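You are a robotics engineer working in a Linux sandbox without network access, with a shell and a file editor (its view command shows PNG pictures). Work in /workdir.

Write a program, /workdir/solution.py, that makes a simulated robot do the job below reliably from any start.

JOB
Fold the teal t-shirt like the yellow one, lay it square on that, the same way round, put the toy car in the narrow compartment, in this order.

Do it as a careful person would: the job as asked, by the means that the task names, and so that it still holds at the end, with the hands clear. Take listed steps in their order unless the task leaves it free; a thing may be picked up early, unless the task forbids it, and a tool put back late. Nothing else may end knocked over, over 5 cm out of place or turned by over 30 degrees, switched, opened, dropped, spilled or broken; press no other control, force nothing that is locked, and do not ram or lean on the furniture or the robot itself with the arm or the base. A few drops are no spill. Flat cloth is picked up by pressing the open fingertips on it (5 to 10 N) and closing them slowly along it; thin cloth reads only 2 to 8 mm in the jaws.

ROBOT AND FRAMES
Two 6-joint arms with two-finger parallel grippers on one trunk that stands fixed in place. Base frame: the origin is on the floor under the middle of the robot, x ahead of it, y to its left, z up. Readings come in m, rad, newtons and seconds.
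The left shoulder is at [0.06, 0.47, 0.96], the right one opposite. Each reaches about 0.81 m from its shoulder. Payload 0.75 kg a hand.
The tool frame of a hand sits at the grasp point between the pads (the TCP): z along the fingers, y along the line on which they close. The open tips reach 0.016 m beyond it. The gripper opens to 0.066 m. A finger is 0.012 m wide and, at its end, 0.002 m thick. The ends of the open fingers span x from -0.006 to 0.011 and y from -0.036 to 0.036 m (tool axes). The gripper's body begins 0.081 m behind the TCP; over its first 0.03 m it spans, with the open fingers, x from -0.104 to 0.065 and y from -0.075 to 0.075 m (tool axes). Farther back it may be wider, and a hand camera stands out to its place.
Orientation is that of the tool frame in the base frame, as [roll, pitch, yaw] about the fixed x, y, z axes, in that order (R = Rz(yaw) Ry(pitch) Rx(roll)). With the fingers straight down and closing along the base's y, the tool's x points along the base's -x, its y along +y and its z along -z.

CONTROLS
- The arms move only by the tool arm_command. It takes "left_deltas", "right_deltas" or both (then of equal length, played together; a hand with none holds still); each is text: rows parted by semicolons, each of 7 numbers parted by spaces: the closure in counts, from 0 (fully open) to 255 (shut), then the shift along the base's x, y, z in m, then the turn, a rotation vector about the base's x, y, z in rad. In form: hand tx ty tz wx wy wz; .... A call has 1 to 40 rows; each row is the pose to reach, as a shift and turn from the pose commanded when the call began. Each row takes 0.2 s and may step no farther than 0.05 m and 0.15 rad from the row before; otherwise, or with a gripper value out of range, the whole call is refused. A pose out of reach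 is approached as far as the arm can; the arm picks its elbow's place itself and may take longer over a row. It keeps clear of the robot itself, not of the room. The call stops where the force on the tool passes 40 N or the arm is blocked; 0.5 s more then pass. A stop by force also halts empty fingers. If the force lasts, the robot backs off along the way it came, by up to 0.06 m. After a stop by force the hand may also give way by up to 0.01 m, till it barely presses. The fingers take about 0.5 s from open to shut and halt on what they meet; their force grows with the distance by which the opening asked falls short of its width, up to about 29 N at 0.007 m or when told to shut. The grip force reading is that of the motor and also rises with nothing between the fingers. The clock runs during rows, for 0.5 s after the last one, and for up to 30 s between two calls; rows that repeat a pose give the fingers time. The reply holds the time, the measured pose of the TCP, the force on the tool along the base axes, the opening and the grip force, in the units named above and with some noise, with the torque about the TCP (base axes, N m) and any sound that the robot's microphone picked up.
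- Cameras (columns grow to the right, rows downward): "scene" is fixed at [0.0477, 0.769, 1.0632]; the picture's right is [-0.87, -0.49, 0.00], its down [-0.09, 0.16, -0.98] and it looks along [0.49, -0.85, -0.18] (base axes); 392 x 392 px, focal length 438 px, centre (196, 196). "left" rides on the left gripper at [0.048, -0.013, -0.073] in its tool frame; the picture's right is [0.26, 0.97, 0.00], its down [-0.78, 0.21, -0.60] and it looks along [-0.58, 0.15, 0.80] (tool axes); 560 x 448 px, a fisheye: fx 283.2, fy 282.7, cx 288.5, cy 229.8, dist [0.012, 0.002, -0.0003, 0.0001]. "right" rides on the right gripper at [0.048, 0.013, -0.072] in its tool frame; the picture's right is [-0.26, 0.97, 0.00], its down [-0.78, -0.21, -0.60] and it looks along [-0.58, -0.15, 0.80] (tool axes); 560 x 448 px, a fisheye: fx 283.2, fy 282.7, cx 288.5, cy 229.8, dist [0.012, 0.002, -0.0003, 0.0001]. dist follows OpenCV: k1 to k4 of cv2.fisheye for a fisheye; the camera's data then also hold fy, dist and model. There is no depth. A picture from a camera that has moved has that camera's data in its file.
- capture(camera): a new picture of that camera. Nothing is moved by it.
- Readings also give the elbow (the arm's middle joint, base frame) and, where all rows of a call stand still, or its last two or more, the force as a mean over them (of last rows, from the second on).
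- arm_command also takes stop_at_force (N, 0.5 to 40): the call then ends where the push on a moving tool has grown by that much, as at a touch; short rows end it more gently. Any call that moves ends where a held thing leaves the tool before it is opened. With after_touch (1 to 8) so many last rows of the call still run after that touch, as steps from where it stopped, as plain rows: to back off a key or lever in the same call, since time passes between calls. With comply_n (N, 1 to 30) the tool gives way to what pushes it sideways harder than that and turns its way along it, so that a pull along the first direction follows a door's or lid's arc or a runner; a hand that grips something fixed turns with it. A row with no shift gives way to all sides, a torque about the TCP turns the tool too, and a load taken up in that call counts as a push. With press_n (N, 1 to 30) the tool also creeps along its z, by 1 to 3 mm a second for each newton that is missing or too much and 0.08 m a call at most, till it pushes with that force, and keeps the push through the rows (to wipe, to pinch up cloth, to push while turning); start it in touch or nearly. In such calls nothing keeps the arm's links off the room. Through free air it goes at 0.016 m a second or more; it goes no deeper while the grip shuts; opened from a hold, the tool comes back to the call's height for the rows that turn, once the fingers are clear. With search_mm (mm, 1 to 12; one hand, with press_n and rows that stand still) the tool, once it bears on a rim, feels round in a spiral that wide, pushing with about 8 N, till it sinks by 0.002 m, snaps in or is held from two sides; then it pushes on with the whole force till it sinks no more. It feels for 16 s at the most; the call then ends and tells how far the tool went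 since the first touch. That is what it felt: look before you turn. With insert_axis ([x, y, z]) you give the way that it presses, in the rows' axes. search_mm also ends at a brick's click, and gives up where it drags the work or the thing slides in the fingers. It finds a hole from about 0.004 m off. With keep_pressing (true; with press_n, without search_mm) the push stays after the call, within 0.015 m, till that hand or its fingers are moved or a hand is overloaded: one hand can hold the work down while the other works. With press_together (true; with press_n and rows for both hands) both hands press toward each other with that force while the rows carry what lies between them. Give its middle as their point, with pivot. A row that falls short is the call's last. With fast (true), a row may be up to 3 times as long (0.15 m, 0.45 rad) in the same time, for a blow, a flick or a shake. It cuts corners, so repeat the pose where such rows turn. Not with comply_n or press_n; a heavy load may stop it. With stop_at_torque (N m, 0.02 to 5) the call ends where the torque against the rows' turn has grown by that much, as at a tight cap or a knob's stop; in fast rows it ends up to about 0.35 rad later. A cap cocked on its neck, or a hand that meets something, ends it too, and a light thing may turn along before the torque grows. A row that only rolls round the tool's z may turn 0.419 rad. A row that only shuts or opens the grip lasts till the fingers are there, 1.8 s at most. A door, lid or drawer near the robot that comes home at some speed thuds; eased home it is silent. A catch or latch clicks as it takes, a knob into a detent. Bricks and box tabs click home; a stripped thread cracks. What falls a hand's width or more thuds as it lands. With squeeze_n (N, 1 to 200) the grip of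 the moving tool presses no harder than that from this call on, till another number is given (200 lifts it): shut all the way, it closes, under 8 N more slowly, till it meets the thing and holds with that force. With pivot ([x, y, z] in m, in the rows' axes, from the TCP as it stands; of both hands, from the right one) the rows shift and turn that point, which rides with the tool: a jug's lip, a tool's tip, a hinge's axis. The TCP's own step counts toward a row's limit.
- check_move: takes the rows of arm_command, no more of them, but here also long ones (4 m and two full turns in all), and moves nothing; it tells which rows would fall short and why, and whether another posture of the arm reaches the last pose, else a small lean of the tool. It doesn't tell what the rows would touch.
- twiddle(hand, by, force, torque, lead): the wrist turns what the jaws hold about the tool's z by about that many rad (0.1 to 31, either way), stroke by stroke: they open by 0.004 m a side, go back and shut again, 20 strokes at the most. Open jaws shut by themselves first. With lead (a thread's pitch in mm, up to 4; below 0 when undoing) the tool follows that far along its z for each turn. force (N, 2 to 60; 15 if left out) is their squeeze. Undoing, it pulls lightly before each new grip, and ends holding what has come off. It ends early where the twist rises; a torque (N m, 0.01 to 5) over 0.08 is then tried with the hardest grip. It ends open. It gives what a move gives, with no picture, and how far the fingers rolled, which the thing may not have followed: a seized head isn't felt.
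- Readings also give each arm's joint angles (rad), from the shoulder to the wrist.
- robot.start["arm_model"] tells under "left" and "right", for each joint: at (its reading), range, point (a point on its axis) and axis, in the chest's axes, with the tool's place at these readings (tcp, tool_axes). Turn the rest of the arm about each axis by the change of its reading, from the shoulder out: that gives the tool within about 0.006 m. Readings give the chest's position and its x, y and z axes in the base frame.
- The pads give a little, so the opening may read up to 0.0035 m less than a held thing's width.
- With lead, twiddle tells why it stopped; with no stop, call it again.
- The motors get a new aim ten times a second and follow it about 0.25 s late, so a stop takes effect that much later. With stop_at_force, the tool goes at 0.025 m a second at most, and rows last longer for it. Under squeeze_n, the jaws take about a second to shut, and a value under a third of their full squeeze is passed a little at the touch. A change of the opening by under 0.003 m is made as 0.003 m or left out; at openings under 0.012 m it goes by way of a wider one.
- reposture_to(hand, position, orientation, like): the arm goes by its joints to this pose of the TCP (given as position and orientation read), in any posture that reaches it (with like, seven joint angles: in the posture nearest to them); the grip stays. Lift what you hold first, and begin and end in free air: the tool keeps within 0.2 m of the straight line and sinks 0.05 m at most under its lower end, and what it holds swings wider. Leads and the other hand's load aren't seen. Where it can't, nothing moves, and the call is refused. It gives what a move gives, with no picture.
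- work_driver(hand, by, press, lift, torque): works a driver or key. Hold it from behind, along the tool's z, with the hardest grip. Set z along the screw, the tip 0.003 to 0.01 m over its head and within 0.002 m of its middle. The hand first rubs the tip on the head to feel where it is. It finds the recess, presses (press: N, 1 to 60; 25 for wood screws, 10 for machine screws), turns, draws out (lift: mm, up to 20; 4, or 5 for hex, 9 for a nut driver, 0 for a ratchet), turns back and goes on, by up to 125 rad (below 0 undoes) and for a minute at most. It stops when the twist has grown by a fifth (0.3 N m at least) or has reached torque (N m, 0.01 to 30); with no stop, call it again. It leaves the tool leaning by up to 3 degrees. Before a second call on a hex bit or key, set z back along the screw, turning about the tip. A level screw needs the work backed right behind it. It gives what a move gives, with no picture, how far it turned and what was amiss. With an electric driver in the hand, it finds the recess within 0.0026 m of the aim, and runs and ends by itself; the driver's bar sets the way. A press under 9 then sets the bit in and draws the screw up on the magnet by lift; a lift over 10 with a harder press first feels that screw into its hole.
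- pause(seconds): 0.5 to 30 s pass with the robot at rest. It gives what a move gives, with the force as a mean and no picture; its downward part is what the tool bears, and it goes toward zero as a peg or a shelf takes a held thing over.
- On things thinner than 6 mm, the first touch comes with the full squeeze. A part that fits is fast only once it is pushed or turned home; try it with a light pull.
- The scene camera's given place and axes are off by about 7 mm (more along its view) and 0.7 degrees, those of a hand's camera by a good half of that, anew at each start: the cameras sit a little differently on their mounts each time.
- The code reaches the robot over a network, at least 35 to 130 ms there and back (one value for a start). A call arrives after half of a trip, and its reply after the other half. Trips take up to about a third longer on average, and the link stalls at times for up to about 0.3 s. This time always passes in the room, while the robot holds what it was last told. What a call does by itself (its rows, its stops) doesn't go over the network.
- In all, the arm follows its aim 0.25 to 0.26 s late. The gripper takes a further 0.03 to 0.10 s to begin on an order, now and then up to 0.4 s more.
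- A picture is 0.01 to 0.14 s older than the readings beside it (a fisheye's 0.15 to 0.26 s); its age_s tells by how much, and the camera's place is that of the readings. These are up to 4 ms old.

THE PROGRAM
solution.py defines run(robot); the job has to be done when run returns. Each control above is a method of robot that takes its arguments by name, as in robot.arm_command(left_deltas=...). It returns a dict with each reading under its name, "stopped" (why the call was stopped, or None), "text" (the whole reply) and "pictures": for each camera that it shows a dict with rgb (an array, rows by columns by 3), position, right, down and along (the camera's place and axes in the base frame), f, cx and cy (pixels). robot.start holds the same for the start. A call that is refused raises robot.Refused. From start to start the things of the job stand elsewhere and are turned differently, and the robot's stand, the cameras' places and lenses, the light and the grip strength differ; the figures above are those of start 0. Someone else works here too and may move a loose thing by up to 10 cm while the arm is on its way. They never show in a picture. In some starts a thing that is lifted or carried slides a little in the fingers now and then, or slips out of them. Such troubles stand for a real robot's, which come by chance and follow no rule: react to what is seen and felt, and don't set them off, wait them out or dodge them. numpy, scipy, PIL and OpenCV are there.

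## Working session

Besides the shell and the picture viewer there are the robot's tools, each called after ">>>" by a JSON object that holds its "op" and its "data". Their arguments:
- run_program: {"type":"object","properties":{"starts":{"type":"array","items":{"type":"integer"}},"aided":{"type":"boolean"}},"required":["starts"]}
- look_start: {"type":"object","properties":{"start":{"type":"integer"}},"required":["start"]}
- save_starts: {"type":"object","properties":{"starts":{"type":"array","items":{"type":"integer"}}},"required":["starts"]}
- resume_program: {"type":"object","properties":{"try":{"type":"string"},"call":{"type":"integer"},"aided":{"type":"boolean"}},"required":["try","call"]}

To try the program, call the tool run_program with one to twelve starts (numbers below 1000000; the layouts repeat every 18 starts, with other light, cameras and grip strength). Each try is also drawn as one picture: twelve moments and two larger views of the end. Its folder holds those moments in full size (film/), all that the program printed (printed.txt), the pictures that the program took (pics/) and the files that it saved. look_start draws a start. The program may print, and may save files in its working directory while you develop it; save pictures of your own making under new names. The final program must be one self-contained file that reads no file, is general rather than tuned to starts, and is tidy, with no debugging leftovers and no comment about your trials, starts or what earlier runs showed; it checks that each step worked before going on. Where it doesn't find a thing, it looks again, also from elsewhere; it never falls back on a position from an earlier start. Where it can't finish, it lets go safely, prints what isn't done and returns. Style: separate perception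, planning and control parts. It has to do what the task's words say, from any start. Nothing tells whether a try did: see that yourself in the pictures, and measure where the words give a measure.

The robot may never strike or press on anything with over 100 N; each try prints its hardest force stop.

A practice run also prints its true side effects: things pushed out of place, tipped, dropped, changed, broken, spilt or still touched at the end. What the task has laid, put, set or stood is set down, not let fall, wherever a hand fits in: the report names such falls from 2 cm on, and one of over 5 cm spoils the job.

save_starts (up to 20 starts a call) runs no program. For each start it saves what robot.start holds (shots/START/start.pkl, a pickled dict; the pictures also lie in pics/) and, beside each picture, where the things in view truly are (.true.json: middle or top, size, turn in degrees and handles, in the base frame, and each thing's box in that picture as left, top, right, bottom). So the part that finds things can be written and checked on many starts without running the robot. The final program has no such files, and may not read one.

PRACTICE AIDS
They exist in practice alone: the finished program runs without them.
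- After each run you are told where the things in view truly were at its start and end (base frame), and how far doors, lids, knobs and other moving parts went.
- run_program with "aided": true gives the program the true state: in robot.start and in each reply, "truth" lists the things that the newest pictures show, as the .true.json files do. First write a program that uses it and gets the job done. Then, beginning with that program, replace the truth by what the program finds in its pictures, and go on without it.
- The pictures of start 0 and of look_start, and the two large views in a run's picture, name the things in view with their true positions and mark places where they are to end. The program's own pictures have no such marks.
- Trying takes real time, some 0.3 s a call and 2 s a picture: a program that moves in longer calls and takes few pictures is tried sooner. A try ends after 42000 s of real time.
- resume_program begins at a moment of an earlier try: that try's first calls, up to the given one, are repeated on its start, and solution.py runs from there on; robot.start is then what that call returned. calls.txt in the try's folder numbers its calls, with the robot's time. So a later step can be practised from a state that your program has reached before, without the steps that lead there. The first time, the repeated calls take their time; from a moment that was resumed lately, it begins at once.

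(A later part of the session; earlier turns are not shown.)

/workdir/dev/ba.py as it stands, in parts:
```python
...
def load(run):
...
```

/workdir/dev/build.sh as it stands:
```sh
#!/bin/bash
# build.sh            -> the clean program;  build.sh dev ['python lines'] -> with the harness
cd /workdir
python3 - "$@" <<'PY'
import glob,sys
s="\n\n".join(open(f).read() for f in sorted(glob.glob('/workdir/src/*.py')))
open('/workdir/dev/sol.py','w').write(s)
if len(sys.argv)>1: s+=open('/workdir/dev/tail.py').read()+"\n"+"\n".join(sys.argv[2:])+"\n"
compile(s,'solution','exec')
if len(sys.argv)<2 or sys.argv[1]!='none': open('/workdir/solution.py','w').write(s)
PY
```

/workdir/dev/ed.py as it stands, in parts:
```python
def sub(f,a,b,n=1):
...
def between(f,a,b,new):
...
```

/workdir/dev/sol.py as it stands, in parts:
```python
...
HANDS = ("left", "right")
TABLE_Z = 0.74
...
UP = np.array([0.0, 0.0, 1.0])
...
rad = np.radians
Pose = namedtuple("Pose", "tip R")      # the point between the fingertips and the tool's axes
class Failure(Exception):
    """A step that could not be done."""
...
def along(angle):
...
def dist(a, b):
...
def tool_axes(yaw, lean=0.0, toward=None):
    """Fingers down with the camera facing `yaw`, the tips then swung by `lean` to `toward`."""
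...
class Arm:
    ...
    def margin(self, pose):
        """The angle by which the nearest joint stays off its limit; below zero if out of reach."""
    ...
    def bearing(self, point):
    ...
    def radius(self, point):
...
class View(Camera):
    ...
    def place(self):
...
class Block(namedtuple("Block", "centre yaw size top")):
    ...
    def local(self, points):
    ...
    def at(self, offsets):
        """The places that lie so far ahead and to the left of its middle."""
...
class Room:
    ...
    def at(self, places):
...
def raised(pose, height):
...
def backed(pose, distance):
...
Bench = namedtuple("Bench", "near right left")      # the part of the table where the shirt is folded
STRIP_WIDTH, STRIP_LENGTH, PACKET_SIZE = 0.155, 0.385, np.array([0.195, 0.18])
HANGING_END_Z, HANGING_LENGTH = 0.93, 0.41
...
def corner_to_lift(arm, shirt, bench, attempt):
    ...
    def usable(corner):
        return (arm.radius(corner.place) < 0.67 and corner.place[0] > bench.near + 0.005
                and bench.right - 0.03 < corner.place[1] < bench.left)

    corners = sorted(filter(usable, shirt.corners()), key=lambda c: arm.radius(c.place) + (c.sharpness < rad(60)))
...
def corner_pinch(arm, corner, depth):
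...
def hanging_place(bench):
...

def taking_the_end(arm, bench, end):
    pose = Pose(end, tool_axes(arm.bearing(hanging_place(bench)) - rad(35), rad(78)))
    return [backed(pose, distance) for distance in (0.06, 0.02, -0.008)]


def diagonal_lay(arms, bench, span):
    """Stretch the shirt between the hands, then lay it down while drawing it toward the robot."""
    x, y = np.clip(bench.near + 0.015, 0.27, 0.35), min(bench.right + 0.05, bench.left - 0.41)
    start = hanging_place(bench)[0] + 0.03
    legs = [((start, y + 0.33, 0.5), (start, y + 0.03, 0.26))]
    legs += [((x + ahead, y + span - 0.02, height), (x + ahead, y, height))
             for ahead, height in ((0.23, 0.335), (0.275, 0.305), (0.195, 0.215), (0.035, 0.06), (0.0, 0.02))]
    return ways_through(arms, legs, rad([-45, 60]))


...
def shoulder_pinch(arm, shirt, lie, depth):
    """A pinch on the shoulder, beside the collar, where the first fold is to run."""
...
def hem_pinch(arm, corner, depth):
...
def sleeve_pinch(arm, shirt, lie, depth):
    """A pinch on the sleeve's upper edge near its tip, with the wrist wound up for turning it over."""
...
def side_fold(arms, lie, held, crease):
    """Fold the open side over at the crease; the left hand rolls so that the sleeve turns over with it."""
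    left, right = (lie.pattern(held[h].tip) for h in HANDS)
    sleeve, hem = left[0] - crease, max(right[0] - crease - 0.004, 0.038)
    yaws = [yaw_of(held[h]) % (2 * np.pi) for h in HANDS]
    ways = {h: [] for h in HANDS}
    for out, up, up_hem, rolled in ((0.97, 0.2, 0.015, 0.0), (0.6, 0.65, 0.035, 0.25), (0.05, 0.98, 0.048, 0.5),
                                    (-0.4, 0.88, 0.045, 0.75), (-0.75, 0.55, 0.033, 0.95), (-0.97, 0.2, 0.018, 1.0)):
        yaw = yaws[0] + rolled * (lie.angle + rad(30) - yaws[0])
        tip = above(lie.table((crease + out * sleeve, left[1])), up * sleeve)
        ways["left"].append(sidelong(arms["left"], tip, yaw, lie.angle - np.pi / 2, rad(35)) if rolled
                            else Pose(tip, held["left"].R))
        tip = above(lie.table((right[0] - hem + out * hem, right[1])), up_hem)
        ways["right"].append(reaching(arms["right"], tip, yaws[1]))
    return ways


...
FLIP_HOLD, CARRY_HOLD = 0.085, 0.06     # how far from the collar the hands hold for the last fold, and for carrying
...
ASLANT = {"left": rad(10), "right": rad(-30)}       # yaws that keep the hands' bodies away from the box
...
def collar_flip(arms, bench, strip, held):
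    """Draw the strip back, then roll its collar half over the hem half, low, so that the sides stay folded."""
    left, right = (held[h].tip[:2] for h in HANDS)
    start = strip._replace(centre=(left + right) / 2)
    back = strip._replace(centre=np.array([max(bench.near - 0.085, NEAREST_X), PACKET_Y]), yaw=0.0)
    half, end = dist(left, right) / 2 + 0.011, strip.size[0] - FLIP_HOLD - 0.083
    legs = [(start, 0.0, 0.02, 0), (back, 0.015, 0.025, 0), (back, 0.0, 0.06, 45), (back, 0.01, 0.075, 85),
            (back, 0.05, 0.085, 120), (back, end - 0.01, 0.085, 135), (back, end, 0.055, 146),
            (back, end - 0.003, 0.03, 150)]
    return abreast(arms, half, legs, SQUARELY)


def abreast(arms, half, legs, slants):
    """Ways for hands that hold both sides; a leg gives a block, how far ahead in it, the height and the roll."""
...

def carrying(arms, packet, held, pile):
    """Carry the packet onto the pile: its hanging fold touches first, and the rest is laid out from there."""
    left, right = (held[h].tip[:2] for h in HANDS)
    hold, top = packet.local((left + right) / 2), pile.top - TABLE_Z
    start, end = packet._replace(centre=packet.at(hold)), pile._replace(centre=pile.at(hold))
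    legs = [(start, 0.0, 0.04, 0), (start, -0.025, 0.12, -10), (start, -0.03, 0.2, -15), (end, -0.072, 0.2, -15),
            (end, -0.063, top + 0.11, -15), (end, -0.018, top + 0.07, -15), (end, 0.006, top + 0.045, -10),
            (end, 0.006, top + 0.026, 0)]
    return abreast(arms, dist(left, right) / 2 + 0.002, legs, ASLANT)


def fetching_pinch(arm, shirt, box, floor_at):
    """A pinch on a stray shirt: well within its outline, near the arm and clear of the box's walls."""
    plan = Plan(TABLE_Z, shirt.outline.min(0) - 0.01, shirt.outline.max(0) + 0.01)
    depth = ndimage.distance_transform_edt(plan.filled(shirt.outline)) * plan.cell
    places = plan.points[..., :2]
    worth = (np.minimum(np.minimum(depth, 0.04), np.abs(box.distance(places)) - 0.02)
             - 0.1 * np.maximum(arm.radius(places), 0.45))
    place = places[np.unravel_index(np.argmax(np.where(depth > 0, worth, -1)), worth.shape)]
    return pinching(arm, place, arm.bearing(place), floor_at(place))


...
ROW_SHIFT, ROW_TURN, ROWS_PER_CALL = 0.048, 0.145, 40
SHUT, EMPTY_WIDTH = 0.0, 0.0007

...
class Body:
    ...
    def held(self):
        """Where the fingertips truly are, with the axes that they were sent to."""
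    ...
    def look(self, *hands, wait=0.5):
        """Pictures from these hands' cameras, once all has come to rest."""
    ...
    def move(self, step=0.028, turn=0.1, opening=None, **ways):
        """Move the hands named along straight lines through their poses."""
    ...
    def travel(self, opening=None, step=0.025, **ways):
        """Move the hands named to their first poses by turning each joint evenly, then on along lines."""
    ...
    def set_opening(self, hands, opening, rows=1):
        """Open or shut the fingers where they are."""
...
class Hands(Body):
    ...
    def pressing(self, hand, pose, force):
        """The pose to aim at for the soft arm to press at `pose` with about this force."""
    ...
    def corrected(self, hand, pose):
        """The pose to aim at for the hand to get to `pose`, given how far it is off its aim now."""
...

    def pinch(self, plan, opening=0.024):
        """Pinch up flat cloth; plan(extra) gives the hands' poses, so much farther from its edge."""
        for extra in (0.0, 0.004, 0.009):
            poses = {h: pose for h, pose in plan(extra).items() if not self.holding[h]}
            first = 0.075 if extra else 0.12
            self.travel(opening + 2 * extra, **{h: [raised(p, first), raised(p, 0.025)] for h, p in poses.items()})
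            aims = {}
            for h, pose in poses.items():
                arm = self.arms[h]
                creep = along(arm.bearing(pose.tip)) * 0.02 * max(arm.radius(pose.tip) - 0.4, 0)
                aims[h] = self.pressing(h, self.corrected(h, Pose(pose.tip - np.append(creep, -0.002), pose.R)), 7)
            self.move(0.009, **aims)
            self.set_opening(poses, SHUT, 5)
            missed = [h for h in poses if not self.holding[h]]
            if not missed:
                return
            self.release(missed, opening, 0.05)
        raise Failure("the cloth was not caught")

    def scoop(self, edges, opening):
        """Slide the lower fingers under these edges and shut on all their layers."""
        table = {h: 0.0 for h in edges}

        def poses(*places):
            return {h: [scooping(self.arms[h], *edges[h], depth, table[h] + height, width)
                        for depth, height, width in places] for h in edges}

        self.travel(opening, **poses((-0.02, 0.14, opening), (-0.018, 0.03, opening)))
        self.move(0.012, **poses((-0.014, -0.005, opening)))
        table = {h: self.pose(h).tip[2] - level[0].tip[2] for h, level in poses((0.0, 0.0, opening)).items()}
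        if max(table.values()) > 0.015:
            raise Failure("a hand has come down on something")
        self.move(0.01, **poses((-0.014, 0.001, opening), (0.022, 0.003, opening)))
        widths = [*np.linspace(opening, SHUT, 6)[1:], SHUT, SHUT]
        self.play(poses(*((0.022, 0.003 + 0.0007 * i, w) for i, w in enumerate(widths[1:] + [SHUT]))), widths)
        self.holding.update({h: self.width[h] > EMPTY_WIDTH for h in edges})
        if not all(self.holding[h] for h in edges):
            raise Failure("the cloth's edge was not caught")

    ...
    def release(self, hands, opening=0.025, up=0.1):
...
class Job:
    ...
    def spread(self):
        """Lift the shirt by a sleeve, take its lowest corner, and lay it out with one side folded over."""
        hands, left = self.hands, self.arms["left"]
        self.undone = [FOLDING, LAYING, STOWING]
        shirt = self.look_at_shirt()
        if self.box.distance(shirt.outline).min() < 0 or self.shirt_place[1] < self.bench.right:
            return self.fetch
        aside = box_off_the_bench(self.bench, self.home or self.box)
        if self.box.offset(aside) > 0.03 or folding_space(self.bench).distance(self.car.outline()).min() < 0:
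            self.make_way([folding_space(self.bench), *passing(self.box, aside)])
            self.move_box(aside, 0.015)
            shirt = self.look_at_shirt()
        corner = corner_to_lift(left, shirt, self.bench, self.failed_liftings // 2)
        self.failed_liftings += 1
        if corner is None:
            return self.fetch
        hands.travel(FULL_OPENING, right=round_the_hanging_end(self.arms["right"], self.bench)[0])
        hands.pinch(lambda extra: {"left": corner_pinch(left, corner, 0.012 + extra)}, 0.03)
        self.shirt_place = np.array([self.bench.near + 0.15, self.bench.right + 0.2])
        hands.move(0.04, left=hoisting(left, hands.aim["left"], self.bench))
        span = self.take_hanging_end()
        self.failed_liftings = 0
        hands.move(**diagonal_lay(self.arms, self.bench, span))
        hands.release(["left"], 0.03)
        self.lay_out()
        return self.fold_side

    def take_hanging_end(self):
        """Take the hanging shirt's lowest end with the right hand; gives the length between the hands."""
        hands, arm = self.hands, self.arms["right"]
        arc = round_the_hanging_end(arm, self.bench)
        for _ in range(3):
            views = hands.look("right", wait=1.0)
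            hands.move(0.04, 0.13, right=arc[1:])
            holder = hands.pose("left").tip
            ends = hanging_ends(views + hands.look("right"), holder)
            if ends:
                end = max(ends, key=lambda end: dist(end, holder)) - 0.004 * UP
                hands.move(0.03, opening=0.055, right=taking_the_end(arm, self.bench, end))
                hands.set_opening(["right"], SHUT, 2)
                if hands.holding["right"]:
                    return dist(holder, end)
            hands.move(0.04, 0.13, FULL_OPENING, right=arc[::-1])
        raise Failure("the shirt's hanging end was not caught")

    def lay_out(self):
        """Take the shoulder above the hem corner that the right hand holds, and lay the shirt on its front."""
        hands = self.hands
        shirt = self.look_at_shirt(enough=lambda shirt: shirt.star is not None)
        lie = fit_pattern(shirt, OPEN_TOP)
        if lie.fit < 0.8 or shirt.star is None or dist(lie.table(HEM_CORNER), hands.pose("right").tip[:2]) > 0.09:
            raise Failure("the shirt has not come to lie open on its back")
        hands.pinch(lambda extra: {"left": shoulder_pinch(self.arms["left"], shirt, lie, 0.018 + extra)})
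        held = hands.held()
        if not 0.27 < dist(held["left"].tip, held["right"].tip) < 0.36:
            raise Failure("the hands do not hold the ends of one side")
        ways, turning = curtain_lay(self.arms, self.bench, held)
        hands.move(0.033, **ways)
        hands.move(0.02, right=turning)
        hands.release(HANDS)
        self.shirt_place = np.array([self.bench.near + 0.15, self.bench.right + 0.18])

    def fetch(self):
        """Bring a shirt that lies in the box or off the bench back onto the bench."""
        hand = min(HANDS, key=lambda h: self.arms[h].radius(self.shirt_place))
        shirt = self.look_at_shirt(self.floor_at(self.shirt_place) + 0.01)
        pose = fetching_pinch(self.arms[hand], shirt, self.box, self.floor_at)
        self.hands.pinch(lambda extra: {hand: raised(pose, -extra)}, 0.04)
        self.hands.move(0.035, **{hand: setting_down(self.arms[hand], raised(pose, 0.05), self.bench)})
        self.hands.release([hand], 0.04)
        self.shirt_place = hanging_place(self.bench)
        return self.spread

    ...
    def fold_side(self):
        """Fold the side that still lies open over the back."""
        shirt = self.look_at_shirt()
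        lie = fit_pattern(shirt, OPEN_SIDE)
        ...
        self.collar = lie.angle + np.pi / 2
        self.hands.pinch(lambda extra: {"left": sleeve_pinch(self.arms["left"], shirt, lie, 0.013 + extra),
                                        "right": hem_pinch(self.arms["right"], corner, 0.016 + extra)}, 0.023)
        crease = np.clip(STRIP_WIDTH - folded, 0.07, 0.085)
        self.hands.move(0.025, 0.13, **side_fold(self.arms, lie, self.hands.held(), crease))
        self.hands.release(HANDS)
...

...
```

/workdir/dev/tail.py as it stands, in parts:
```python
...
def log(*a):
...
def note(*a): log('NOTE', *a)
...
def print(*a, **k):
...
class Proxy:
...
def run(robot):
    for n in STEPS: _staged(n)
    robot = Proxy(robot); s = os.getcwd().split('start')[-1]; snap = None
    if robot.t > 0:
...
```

View /workdir/dev/t.png

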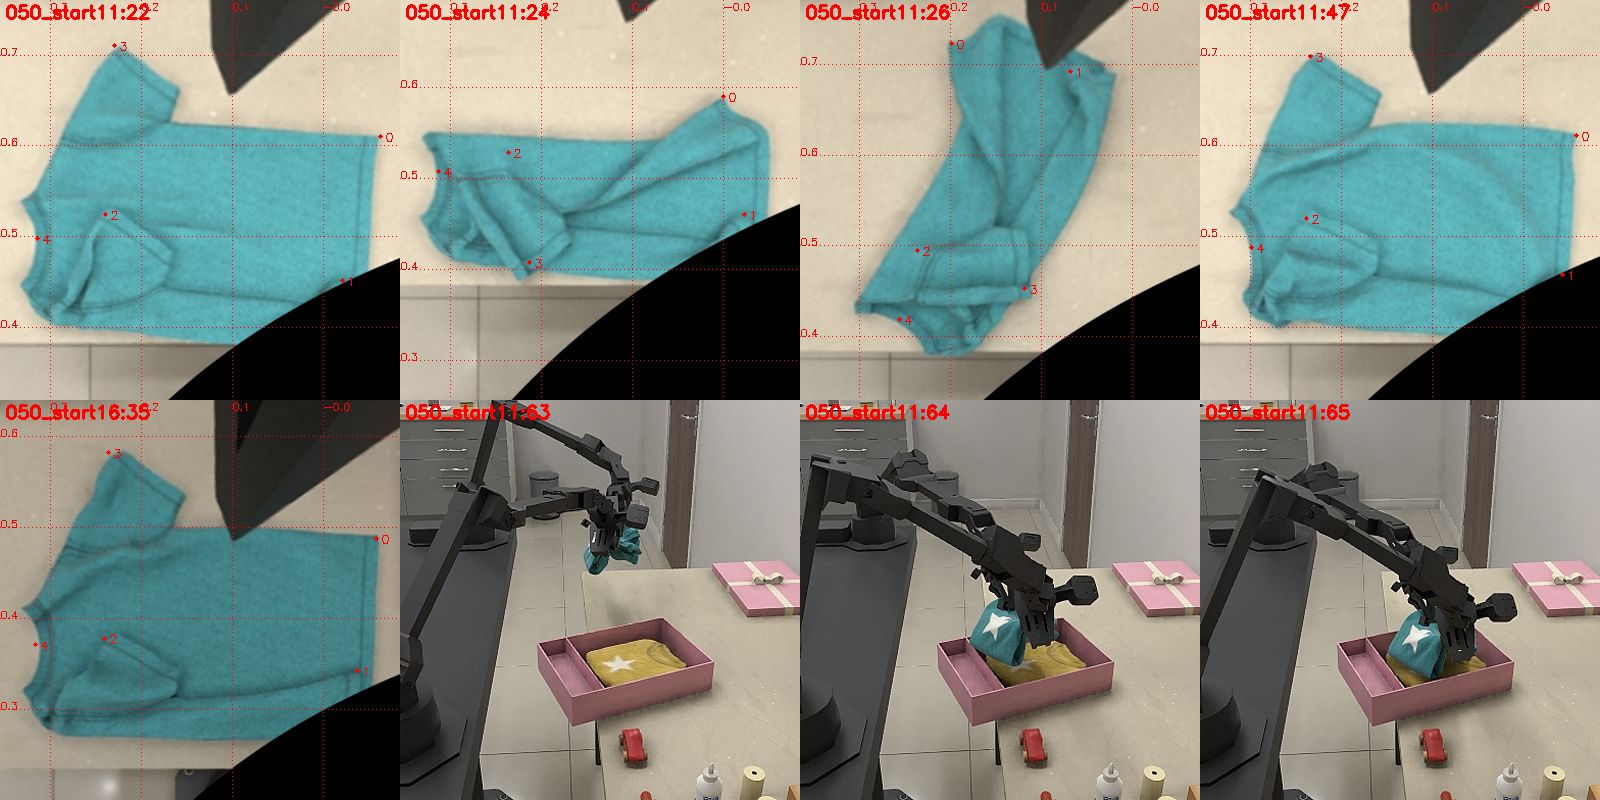

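```bash
cd /workdir; grep -A22 "NOTE SCOOP" runs/050_start11/log.txt | sed -n '24,48p' | cut -c1-200; echo; grep -A22 "NOTE SCOOP" runs/050_start16/log.txt | sed -n '24,48p' | cut -c1-200; echo; grep -B8 -A9 "SHUT {'left': (0.0031, \[0.684" runs/050_start11/log.txt | cut -c1-200
```

```text
--
NOTE SCOOP {'left': (0.0077, [0.515, 0.184, 0.749]), 'right': (0.0067, [0.502, 0.082, 0.749])}
  #294 t=543.7 (4522s) move left tip=[0.4824 0.1846 0.9332] e=[-2.  -4.7 -6.8] eR=[0.1 0.8 0.2] w=0.0073 m=0.45 F=[-2.3, -2.1, -7.7]
  #294 t=543.7 (4522s) move right tip=[0.4688 0.0865 0.9316] e=[-3.7  2.9 -8.4] eR=[-0.2  0.5  0.3] w=0.0065 m=0.15 F=[0.1, 2.7, -7.9]
  shot 63 scene [[0.504, 0.179, 0.938], [0.51, 0.112, 0.903], [0.474, 0.186, 0.94], [0.418, 0.109, 0.919]] [0.505, 0.135, 0.907] 0.97
  #296 t=548.4 (4690s) move left tip=[ 0.429  -0.1379  0.8863] e=[-2.1 -0.4 -5.7] eR=[ 0.2  0.2 -0.3] w=0.0073 m=0.30 F=[-3.7, 2.2, 2.7]
  #296 t=548.4 (4690s) move right tip=[ 0.4615 -0.2335  0.8909] e=[-3.9  4.6 -1.1] eR=[0.1 0.7 0.5] w=0.0065 m=0.50 F=[1.8, 3.7, 4.0]
  shot 64 scene [[0.451, -0.134, 0.889], [0.491, -0.191, 0.861], [0.42, -0.141, 0.891], [0.411, -0.236, 0.874]] [0.473, -0.172, 0.86] 0.927
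  #298 t=549.9 (4740s) move left tip=[ 0.4726 -0.1242  0.8493] e=[-1.1 -1.3 -2.7] eR=[0.  0.  0.1] w=0.0073 m=0.18 F=[-8.5, 6.3, 3.3]
  #298 t=549.9 (4740s) move right tip=[ 0.5041 -0.2187  0.8493] e=[-3.9  5.  -2.7] eR=[0.1 0.6 0.1] w=0.0065 m=0.72 F=[-12.6, -1.7, 2.1]
  shot 65 scene [[0.495, -0.12, 0.853], [0.533, -0.176, 0.819], [0.464, -0.127, 0.855], [0.452, -0.221, 0.833]] [0.517, -0.157, 0.822] 0.885
  #300 t=551.7 (4821s) move left tip=[ 0.4943 -0.1154  0.8035] e=[-2.1 -0.2 -4.5] eR=[ 0.5  0.1 -0.2] w=0.0072 m=0.11 F=[5.9, -5.4, 4.6]
  #300 t=551.7 (4821s) move right tip=[ 0.5272 -0.2116  0.8038] e=[-3.5  4.3 -4.2] eR=[-0.1  0.4  0.1] w=0.0065 m=0.58 F=[-3.5, 0.8, 3.2]
  shot 66 scene [[0.515, -0.106, 0.805], [0.557, -0.168, 0.794], [0.486, -0.12, 0.81], [0.473, -0.213, 0.794]] [0.539, -0.148, 0.79] 0.843
  #302 t=553.1 (4869s) _logged_set left tip=[ 0.4947 -0.1144  0.7989] e=[-1.7  0.8 -9.1] eR=[0.5 0.  0.1] w=0.0292 m=0.11 F=[10.0, -10.9, 6.6]
  #302 t=553.1 (4869s) _logged_set right tip=[ 0.5279 -0.2146  0.803 ] e=[-2.9  1.2 -5. ] eR=[-0.3  0.4 -0.1] w=0.0298 m=0.58 F=[-1.0, -0.3, 2.5]
  #303 t=555.5 (4912s) move left tip=[ 0.4814 -0.084   0.9361] e=[ 3.1  3.1 -9. ] eR=[0.8 0.5 0.8] w=0.03 m=0.18 F=[-1.1, 1.5, -6.7]
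  #303 t=555.5 (4912s) move right tip=[ 0.5247 -0.2495  0.9395] e=[ 0.2 -2.1 -6.8] eR=[-0.1  0.5 -0.3] w=0.0298 m=0.61 F=[-1.4, 1.2, -8.0]
NOTE STEP check_pile after call 303 t=555.5 real=4912
  #304 t=559.4 (4916s) views_of right tip=[ 0.4098 -0.155   1.0674] e=[ 0.6  1.4 -3.6] eR=[-0.1  0.3  0.1] w=0.0658 m=0.36 F=[-16.0, -14.9, -11.7]
  #304 t=559.4 (4916s) views_of left tip=[0.3325 0.4206 1.0464] e=[ 2.4  0.6 -3.5] eR=[ 0.   0.2 -0.2] w=0.066 m=0.50 F=[10.9, -2.4, 4.2]
  shot 67 right [[0.512, -0.097, 0.797], [0.561, -0.162, 0.795], [0.487, -0.114, 0.81], [0.474, -0.21, 0.796]] [0.54, -0.143, 0.79] 0.839
  #307 t=562.6 (4922s) views_of right tip=[ 0.4109 -0.2132  1.0659] e=[ 3.1 -0.7 -5.1] eR=[-0.6  0.3  0. ] w=0.0658 m=0.37 F=[15.4, 12.6, 9.2]
  #307 t=562.6 (4922s) views_of left tip=[0.3316 0.4214 1.0463] e=[ 1.4  1.5 -3.6] eR=[ 0.1  0.3 -0. ] w=0.066 m=0.63 F=[9.2, -1.9, 3.1]

--
NOTE SCOOP {'left': (0.008, [0.502, 0.154, 0.746]), 'right': (0.009, [0.481, 0.056, 0.748])}
  #216 t=365.1 (1673s) move left tip=[0.4678 0.1571 0.9339] e=[-4.2 -4.7 -6.1] eR=[ 0.1  0.9 -0.2] w=0.0069 m=0.43 F=[1.0, -4.0, -7.5]
  #216 t=365.1 (1673s) move right tip=[0.4471 0.0636 0.9315] e=[-4.8  3.6 -8.5] eR=[-0.2  0.8  0.1] w=0.0085 m=0.23 F=[1.3, 3.5, -8.9]
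  shot 51 scene [[0.463, 0.155, 0.928], [0.47, 0.125, 0.914], [0.451, 0.142, 0.93], [0.441, 0.063, 0.932]] [0.502, 0.111, 0.915] 0.965
  #218 t=369.9 (1801s) move left tip=[ 0.3875 -0.1654  0.8882] e=[-3.6 -2.1 -3.8] eR=[ 0.1  0.2 -0.1] w=0.0069 m=0.28 F=[1.8, -6.7, 4.5]
  #218 t=369.9 (1801s) move right tip=[ 0.4124 -0.2606  0.8915] e=[-3.4  3.6 -0.5] eR=[0.6 0.2 0.3] w=0.0085 m=0.39 F=[1.0, 6.3, 5.6]
  shot 52 scene [[0.386, -0.17, 0.883], [0.405, -0.195, 0.872], [0.381, -0.188, 0.886], [0.404, -0.264, 0.892]] [0.441, -0.195, 0.875] 0.924
  #220 t=371.4 (1839s) move left tip=[ 0.432  -0.1555  0.8476] e=[-2.9 -2.8 -4.4] eR=[ 0.   0.3 -0.3] w=0.0069 m=0.16 F=[-14.6, 19.4, 1.3]
  #220 t=371.4 (1839s) move right tip=[ 0.4566 -0.2495  0.8517] e=[-2.9  3.9 -0.3] eR=[0.2 0.3 0.1] w=0.0084 m=0.61 F=[-10.4, -0.7, 3.5]
  shot 53 scene [[0.43, -0.16, 0.842], [0.449, -0.185, 0.83], [0.425, -0.178, 0.845], [0.448, -0.253, 0.852]] [0.485, -0.185, 0.833] 0.885
  #222 t=373.1 (1883s) move left tip=[ 0.4547 -0.1478  0.802 ] e=[-3.5 -0.9 -6. ] eR=[ 0.6  0.1 -0.2] w=0.0069 m=0.10 F=[3.1, -4.8, 4.2]
  #222 t=373.1 (1883s) move right tip=[ 0.4775 -0.2446  0.8033] e=[-5.4  3.1 -4.7] eR=[0.1 0.5 0.6] w=0.0081 m=0.58 F=[-5.2, 1.6, 5.3]
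  shot 54 scene [[0.453, -0.154, 0.797], [0.468, -0.179, 0.79], [0.449, -0.172, 0.802], [0.469, -0.246, 0.806]] [0.509, -0.176, 0.795] 0.841
  #224 t=374.6 (1917s) _logged_set left tip=[ 0.4545 -0.1482  0.8003] e=[-3.7 -1.2 -7.6] eR=[ 0.3  0.1 -0.1] w=0.0288 m=0.10 F=[10.2, -17.4, 5.2]
  #224 t=374.6 (1917s) _logged_set right tip=[ 0.4797 -0.2468  0.8025] e=[-3.1  0.9 -5.5] eR=[-0.2  0.6 -0.3] w=0.0302 m=0.58 F=[-1.9, 0.2, 2.7]
  #225 t=377.1 (1942s) move left tip=[ 0.4432 -0.1148  0.9366] e=[ 2.   2.6 -7.9] eR=[0.6 0.5 0.4] w=0.0298 m=0.17 F=[0.5, 0.8, -7.2]
  #225 t=377.1 (1942s) move right tip=[ 0.4743 -0.2812  0.9393] e=[ 0.5 -2.6 -7. ] eR=[-0.5  0.9 -0.2] w=0.0302 m=0.60 F=[-0.7, 1.1, -8.4]
NOTE STEP check_pile after call 225 t=377.1 real=1942
  #226 t=381.1 (1947s) views_of right tip=[ 0.364  -0.1863  1.0692] e=[-0.4 -0.1 -1.8] eR=[ 0.1  0.1 -0.2] w=0.0659 m=0.48 F=[-10.2, -10.8, -9.6]
  #226 t=381.1 (1947s) views_of left tip=[0.3331 0.4191 1.0472] e=[ 3.1 -0.9 -2.8] eR=[ 0.   0.3 -0.1] w=0.0658 m=0.50 F=[10.2, -3.9, 2.8]
  shot 55 right [[0.453, -0.145, 0.795], [0.468, -0.171, 0.791], [0.448, -0.164, 0.807], [0.464, -0.25, 0.794]] [0.511, -0.166, 0.792] 0.836
  #229 t=384.3 (1952s) views_of right tip=[ 0.3653 -0.244   1.067 ] e=[ 2.4 -1.6 -4. ] eR=[-0.8  0.3  0.1] w=0.0659 m=0.49 F=[12.9, 10.2, 7.3]
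  #229 t=384.3 (1952s) views_of left tip=[0.3315 0.4204 1.0463] e=[ 1.4  0.5 -3.7] eR=[ 0.1  0.5 -0.1] w=0.0658 m=0.62 F=[11.2, -3.1, 2.5]

NOTE fit_pattern [ 0.477 -0.044] -1 fit=0.98
NOTE folded_edge [84 88 90 92 95 97 97 95 93 91 88 86 82 80 81 78]
  #73 t=133.2 (567s) pinch left tip=[0.6839 0.2309 0.7636] e=[-1.9  1.8 -4.8] eR=[ 0.3  0.6 -0.1] w=0.023 m=0.22 F=[6.1, -1.5, 4.4]
  #73 t=133.2 (567s) pinch right tip=[ 0.6024 -0.045   0.7648] e=[-0.2 -1.3 -4. ] eR=[-0.1  0.2 -0.1] w=0.0232 m=0.22 F=[-9.2, -5.8, 5.0]
  #74 t=134.6 (575s) move left tip=[0.6835 0.2299 0.7418] e=[0.7 0.6 1.8] eR=[-0.2 -0.1 -0. ] w=0.023 m=0.17 F=[7.5, -0.6, 7.5]
  #74 t=134.6 (575s) move right tip=[ 0.6014 -0.0452  0.7457] e=[3.2 0.9 6.4] eR=[ 0.4 -0.7 -0.1] w=0.0232 m=0.18 F=[2.4, 1.6, 9.8]
  #75 t=136.6 (594s) _logged_set left tip=[0.6839 0.2274 0.7417] e=[ 1.2 -1.9  1.7] eR=[-0.3 -0.5 -0.1] w=0.0031 m=0.17 F=[2.5, -0.5, 6.6]
  #75 t=136.6 (594s) _logged_set right tip=[ 0.6007 -0.0437  0.7457] e=[2.5 2.3 6.4] eR=[ 0.6 -1.   0.2] w=0.0012 m=0.18 F=[0.8, -1.6, 7.9]
NOTE SHUT {'left': (0.0031, [0.684, 0.227, 0.742]), 'right': (0.0012, [0.601, -0.044, 0.746])}
  #76 t=141.4 (640s) move left tip=[0.4202 0.2307 0.7655] e=[-0.4  0.3 -1.2] eR=[0.1 0.  0.1] w=0.0028 m=0.18 F=[3.5, -0.4, 5.3]
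  #76 t=141.4 (640s) move right tip=[ 0.5001 -0.0436  0.7522] e=[-2.9 -1.  -5.8] eR=[-0.4  0.4 -0.1] w=0.0008 m=0.15 F=[3.7, 3.7, 3.2]
  #77 t=142.9 (655s) _logged_set left tip=[0.4199 0.2306 0.764 ] e=[-0.8  0.2 -2.7] eR=[ 0.1 -0.   0.1] w=0.0248 m=0.60 F=[4.6, -1.0, 1.9]
  #77 t=142.9 (655s) _logged_set right tip=[ 0.4983 -0.0444  0.7493] e=[-4.8 -1.8 -8.7] eR=[-0.6  0.9 -0.3] w=0.0248 m=0.16 F=[-6.9, -6.3, 3.8]
  #78 t=144.5 (665s) move left tip=[0.4201 0.2306 0.8609] e=[-0.5  0.1 -5.8] eR=[0.6 0.3 0.2] w=0.0248 m=0.64 F=[-1.4, 0.0, -7.9]
  #78 t=144.5 (665s) move right tip=[ 0.5003 -0.0424  0.8513] e=[-2.7  0.2 -6.7] eR=[-0.3  0.5 -0.1] w=0.0248 m=0.20 F=[-1.4, -2.1, -7.5]
NOTE STEP fold_across after call 78 t=144.5 real=665
  #79 t=147.7 (667s) views_of left tip=[0.4286 0.1559 1.137 ] e=[ 0.7 -0.5 -3.4] eR=[-0.   0.2 -0.2] w=0.066 m=0.28 F=[-16.4, 14.0, -15.8]
  #79 t=147.7 (667s) views_of right tip=[ 0.3015 -0.2488  0.9956] e=[ 1.4  1.2 -4.4] eR=[-0.3  0.5 -0.3] w=0.0658 m=0.35 F=[8.9, 8.8, 3.3]
```

```bash
cd /workdir/runs; ls | cut -d_ -f1 | sort | uniq -c | awk '$1>2'; for r in $(ls | cut -d_ -f1 | sort | uniq -c | awk '$1>2{print $2}' | tail -3); do for d in ${r}_*; do echo $d $(ls -l --time-style=+%H:%M:%S $d/pics | sed -n '2p;$p' | awk '{print $6}') $(tail -5 $d/log.txt 2>/dev/null| grep -o "([0-9]*s)" | tail -1) $(stat -c %y $d/film.png | cut -c12-19); done; done; ls 050_start11; du -sh /workdir/runs; df -h /workdir | tail -1
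```

```text
      3 004
      3 012
      9 013
      9 014
      6 023
013_start0 00:00:00 00:00:00 (31s) 00:00:00
013_start1 00:00:00 00:00:00 (31s) 00:00:00
013_start2 00:00:00 00:00:00 (35s) 00:00:00
013_start3 00:00:00 00:00:00 (32s) 00:00:00
013_start4 00:00:00 00:00:00 (36s) 00:00:00
013_start5 00:00:00 00:00:00 (33s) 00:00:00
013_start6 00:00:00 00:00:00 (33s) 00:00:00
013_start7 00:00:00 00:00:00 (35s) 00:00:00
013_start8 00:00:00 00:00:00 (35s) 00:00:00
014_start10 00:00:00 00:00:00 (38s) 00:00:00
014_start11 00:00:00 00:00:00 (38s) 00:00:00
014_start12 00:00:00 00:00:00 (33s) 00:00:00
014_start13 00:00:00 00:00:00 (44s) 00:00:00
014_start14 00:00:00 00:00:00 (31s) 00:00:00
014_start15 00:00:00 00:00:00 (40s) 00:00:00
014_start16 00:00:00 00:00:00 (44s) 00:00:00
014_start17 00:00:00 00:00:00 (34s) 00:00:00
014_start9 00:00:00 00:00:00 (38s) 00:00:00
023_start0 00:00:00 00:00:00 (913s) 00:00:00
023_start11 00:00:00 00:00:00 (842s) 00:00:00
023_start17 00:00:00 00:00:00 (1179s) 00:00:00
023_start2 00:00:00 00:00:00 (1105s) 00:00:00
023_start3 00:00:00 00:00:00 (1381s) 00:00:00
023_start5 00:00:00 00:00:00 (1147s) 00:00:00
calls.txt
film
film.png
log.pkl
log.txt
pics
printed.txt
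snaps.pkl
solution.py
1.5G	/workdir/runs
/dev/vda        252G  3.0G   79G   4% /
```

```bash
cd /workdir; python3 dev/pick.py 4 400 '050_start11:63:c[120,110,130]' '050_start11:64:c[130,180,130]' '050_start11:65:c[130,180,130]' '050_start11:66:c[130,180,130]' 050_start11:29:c 050_start11:30:c 050_start11:37:c 050_start11:38:c
```

```text
(no output)
```

View /workdir/dev/t.png

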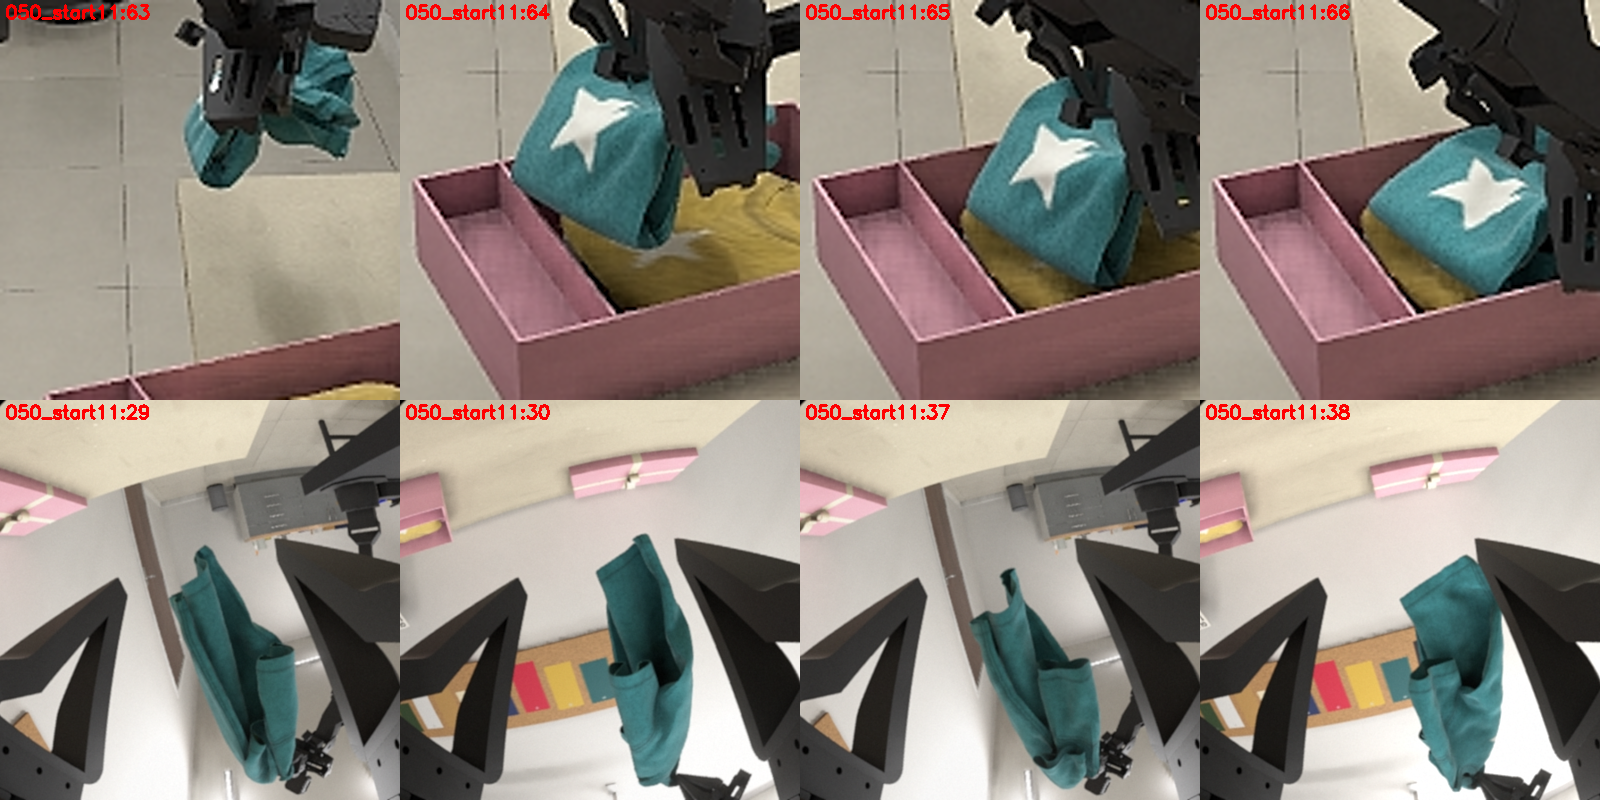

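```bash
cd /workdir/dev; python3 - <<'E'
import pickle
for run,ids in (('050_start16',(37,43,58)),('050_start11',(55,70)),('048_start0',(37,-1,-8))):
    S=pickle.load(open(f'/workdir/runs/{run}/log.pkl','rb'))
    for i in ids:
        for t in S[i]['truth'] or []:
            if 'teal' in t['name'] or 'yellow' in t['name']: print(run,i,{k:v for k,v in t.items() if k not in('box','boxes')})
E
```

```text
050_start16 37 {'name': 'teal t-shirt', 'centre': [0.355, 0.133, 0.749], 'corners': [[0.295, 0.295, 0.749], [0.309, -0.063, 0.744], [0.422, -0.066, 0.748], [0.42, 0.317, 0.75]], 'top_z': 0.78, 'own_corners': [[0.402, -0.044, 0.751], [0.369, -0.052, 0.75], [0.388, 0.226, 0.747], [0.285, 0.218, 0.771]], 'lies_open': 0.44, 'neck': [0.377, 0.302, 0.742]}
050_start16 37 {'name': 'folded yellow t-shirt', 'centre': [0.567, -0.226, 0.774], 'size': [0.18, 0.199, 0.02], 'yaw': -89.0, 'tilt': 0, 'foot_top_z': [0.764, 0.785]}
050_start16 43 {'name': 'teal t-shirt', 'centre': [0.456, 0.116, 0.757], 'corners': [[0.363, 0.052, 0.755], [0.531, 0.044, 0.741], [0.567, 0.154, 0.749], [0.385, 0.191, 0.766]], 'top_z': 0.79, 'own_corners': [[0.499, 0.16, 0.75], [0.508, 0.132, 0.745], [0.492, 0.147, 0.766], [0.473, 0.035, 0.742]], 'lies_open': 0.24, 'neck': [0.551, 0.123, 0.767]}
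050_start16 43 {'name': 'folded yellow t-shirt', 'centre': [0.567, -0.226, 0.774], 'size': [0.18, 0.199, 0.02], 'yaw': -89.0, 'tilt': 0, 'foot_top_z': [0.764, 0.785]}
050_start16 58 {'name': 'teal t-shirt', 'centre': [0.429, -0.205, 0.804], 'corners': [[0.334, -0.16, 0.809], [0.376, -0.299, 0.803], [0.528, -0.25, 0.794], [0.515, -0.12, 0.788]], 'top_z': 0.836, 'own_corners': [[0.453, -0.145, 0.795], [0.468, -0.171, 0.791], [0.448, -0.164, 0.807], [0.464, -0.25, 0.794]], 'lies_open': 0.24, 'neck': [0.511, -0.166, 0.792]}
050_start16 58 {'name': 'folded yellow t-shirt', 'centre': [0.442, -0.203, 0.774], 'size': [0.18, 0.199, 0.02], 'yaw': -74.0, 'tilt': 0, 'foot_top_z': [0.764, 0.785]}
050_start11 55 {'name': 'teal t-shirt', 'centre': [0.472, 0.135, 0.757], 'corners': [[0.382, 0.067, 0.76], [0.554, 0.058, 0.747], [0.568, 0.188, 0.748], [0.396, 0.214, 0.751]], 'top_z': 0.789, 'own_corners': [[0.538, 0.185, 0.756], [0.55, 0.11, 0.751], [0.509, 0.18, 0.77], [0.449, 0.105, 0.748]], 'lies_open': 0.23, 'neck': [0.536, 0.122, 0.75]}
050_start11 70 {'name': 'teal t-shirt', 'centre': [0.48, -0.174, 0.803], 'corners': [[0.377, -0.151, 0.791], [0.455, -0.279, 0.793], [0.578, -0.214, 0.791], [0.532, -0.08, 0.791]], 'top_z': 0.839, 'own_corners': [[0.512, -0.097, 0.797], [0.561, -0.162, 0.795], [0.487, -0.114, 0.81], [0.474, -0.21, 0.796]], 'lies_open': 0.23, 'neck': [0.54, -0.143, 0.79]}
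050_start11 70 {'name': 'folded yellow t-shirt', 'centre': [0.48, -0.17, 0.774], 'size': [0.18, 0.199, 0.02], 'yaw': -69.0, 'tilt': 0, 'foot_top_z': [0.764, 0.785]}
048_start0 37 {'name': 'teal t-shirt', 'centre': [0.456, 0.13, 0.755], 'corners': [[0.371, 0.215, 0.759], [0.373, 0.045, 0.757], [0.535, 0.039, 0.755], [0.566, 0.185, 0.769]], 'top_z': 0.782, 'own_corners': [[0.51, 0.168, 0.753], [0.513, 0.114, 0.753], [0.48, 0.143, 0.75], [0.448, 0.128, 0.745]], 'lies_open': 0.28, 'neck': [0.547, 0.129, 0.742]}
048_start0 -1 {'name': 'teal t-shirt', 'centre': [0.434, -0.228, 0.799], 'corners': [[0.32, -0.197, 0.807], [0.418, -0.347, 0.794], [0.546, -0.247, 0.793], [0.481, -0.11, 0.79]], 'top_z': 0.822, 'own_corners': [[0.458, -0.166, 0.793], [0.485, -0.216, 0.798], [0.439, -0.213, 0.804], [0.433, -0.235, 0.791]], 'lies_open': 0.3, 'neck': [0.516, -0.166, 0.786]}
048_start0 -1 {'name': 'folded yellow t-shirt', 'centre': [0.436, -0.236, 0.774], 'size': [0.18, 0.199, 0.02], 'yaw': -61.0, 'tilt': 0, 'foot_top_z': [0.764, 0.785]}
048_start0 -8 {'name': 'teal t-shirt', 'centre': [0.438, -0.236, 0.8], 'corners': [[0.327, -0.202, 0.81], [0.42, -0.353, 0.795], [0.549, -0.258, 0.803], [0.481, -0.119, 0.812]], 'top_z': 0.834, 'own_corners': [[0.461, -0.17, 0.792], [0.491, -0.229, 0.797], [0.446, -0.22, 0.802], [0.436, -0.241, 0.791]], 'lies_open': 0.29, 'neck': [0.514, -0.184, 0.787]}
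048_start0 -8 {'name': 'folded yellow t-shirt', 'centre': [0.44, -0.242, 0.774], 'size': [0.18, 0.199, 0.02], 'yaw': -62.0, 'tilt': 0, 'foot_top_z': [0.764, 0.785]}
```

```bash
cd /workdir/dev; cat ed.py; python3 - <<'E'
from ed import *
sub(C,"STRIP_WIDTH, STRIP_LENGTH, PACKET_SIZE = 0.155, 0.385, np.array([0.195, 0.18])","STRIP_WIDTH, STRIP_LENGTH, PACKET_SIZE = 0.168, 0.385, np.array([0.196, 0.18])")
sub(E,"np.clip(STRIP_WIDTH - folded, 0.07, 0.085)","np.clip(STRIP_WIDTH - folded, 0.076, 0.088)")
sub(C,"max(right[0] - crease - 0.004, 0.038)","max(right[0] - crease, 0.043)")
sub(C,"strip.size[0] - FLIP_HOLD - 0.083","2 * (PACKET_SIZE[0] - FLIP_HOLD)")
between(C,"def carrying(","def fetching_pinch",'''def carrying(arms, packet, held, pile):
    """Carry the packet onto the pile; its hanging fold is drawn over the divider, which pulls it straight."""
    left, right = (held[h].tip[:2] for h in HANDS)
    hold, top = packet.local((left + right) / 2), pile.top - TABLE_Z
    start, end = packet._replace(centre=packet.at(hold)), pile._replace(centre=pile.at(hold))
    legs = [(start, 0.0, 0.04, 0), (start, -0.025, 0.12, -10), (start, -0.03, 0.2, -15), (end, -0.11, 0.2, -15),
            (end, -0.1, top + 0.105, -15), (end, -0.055, top + 0.068, -15), (end, -0.015, top + 0.042, -10),
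            (end, 0.009, top + 0.03, 0), (end, 0.008, top + 0.024, 0)]
    return abreast(arms, dist(left, right) / 2 + 0.002, legs, ASLANT)


''')
between(C,"def taking_the_end","def diagonal_lay",'''def taking_the_end(arm, bench, end):
    """A nearly level approach to the hanging end."""
    poses = [Pose(end, tool_axes(arm.bearing(hanging_place(bench)) - rad(35), rad(lean))) for lean in (78, 70, 62, 54)]
    return max(([backed(pose, distance) for distance in (0.06, 0.02, -0.008)] for pose in poses),
               key=lambda way: min(0.05, *map(arm.margin, way)))


''')
sub(C,'''        return (arm.radius(corner.place) < 0.67 and corner.place[0] > bench.near + 0.005
                and bench.right - 0.03 < corner.place[1] < bench.left)
''','''        return (arm.margin(raised(corner_pinch(arm, corner, 0.012), -0.015)) > 0.05
                and corner.place[0] > bench.near + 0.005 and bench.right - 0.03 < corner.place[1] < bench.left)
''')
sub(E,'''        for _ in range(3):
            views = hands.look("right", wait=1.0)''','''        for higher in (-0.003, 0.008, 0.02):
            views = hands.look("right", wait=1.0)''')
sub(E,"dist(end, holder)) - 0.004 * UP","dist(end, holder)) + higher * UP")
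between(D,"    def pinch(self, plan","    def scoop(",'''    def pinch(self, hand, plan, opening=0.024, least=EMPTY_WIDTH):
        """Pinch up flat cloth, if may be to the `least` thickness; plan(extra) is so much farther from its edge."""
        arm = self.arms[hand]
        for extra, wanted in ((0.0, least), (0.004, least), (0.009, EMPTY_WIDTH)):
            pose = plan(extra)
            self.travel(opening + 2 * extra, **{hand: [raised(pose, 0.075 if extra else 0.12), raised(pose, 0.025)]})
            creep = np.append(along(arm.bearing(pose.tip)) * 0.02 * max(arm.radius(pose.tip) - 0.4, 0), -0.002)
            self.move(0.009, **{hand: self.pressing(hand, self.corrected(hand, Pose(pose.tip - creep, pose.R)), 7)})
            self.set_opening([hand], SHUT, 5)
            if self.width[hand] > wanted:
                return
            self.release([hand], opening, 0.05)
        raise Failure("the cloth was not caught")

''')
sub(E,'''hands.pinch(lambda extra: {"left": corner_pinch(left, corner, 0.012 + extra)}, 0.03)''','''hands.pinch("left", lambda extra: corner_pinch(left, corner, 0.012 + extra), 0.03)''')
sub(E,'''hands.pinch(lambda extra: {"left": shoulder_pinch(self.arms["left"], shirt, lie, 0.018 + extra)})''','''hands.pinch("left", lambda extra: shoulder_pinch(self.arms["left"], shirt, lie, 0.018 + extra))''')
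sub(E,'''self.hands.pinch(lambda extra: {hand: raised(pose, -extra)}, 0.04)''','''self.hands.pinch(hand, lambda extra: raised(pose, -extra), 0.04)''')
sub(E,'''        self.hands.pinch(lambda extra: {"left": sleeve_pinch(self.arms["left"], shirt, lie, 0.013 + extra),
                                        "right": hem_pinch(self.arms["right"], corner, 0.016 + extra)}, 0.023)
''','''        self.hands.pinch("left", lambda extra: sleeve_pinch(self.arms["left"], shirt, lie, 0.013 + extra), 0.023)
        self.hands.pinch("right", lambda extra: hem_pinch(self.arms["right"], corner, 0.02 + extra), 0.03, TWO_LAYERS)
''')
sub(D,"SHUT, EMPTY_WIDTH = 0.0, 0.0007","SHUT, EMPTY_WIDTH, TWO_LAYERS = 0.0, 0.0007, 0.0016")
sub(T,"    robot = Proxy(robot); s =","    note('CLOCK', time.strftime('%H:%M:%S'), os.cpu_count())\n    robot = Proxy(robot); s =")
E
cd ..; dev/build.sh dev "OPTS['stop']=lambda n,h: h.count('spread')>4 or 'fold_side' in h[:-1] and n=='spread' or h.count(n)>6 or len(h)>22" "OPTS['scene']={}"
```

```text
def sub(f,a,b,n=1):
    s=open(f).read(); assert s.count(a)>=1,(f,a); open(f,'w').write(s.replace(a,b) if n==0 else s.replace(a,b,n))
def between(f,a,b,new):
    s=open(f).read(); i=s.index(a); j=s.index(b,i) if b else len(s); open(f,'w').write(s[:i]+new+s[j:])
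A,B1,B2,B3,C,D,E=('/workdir/src/'+n+'.py' for n in ('a_geometry','b1_calibration','b2_things','b3_shirt','c_planning','d_control','e_task')); T='/workdir/dev/tail.py'
```

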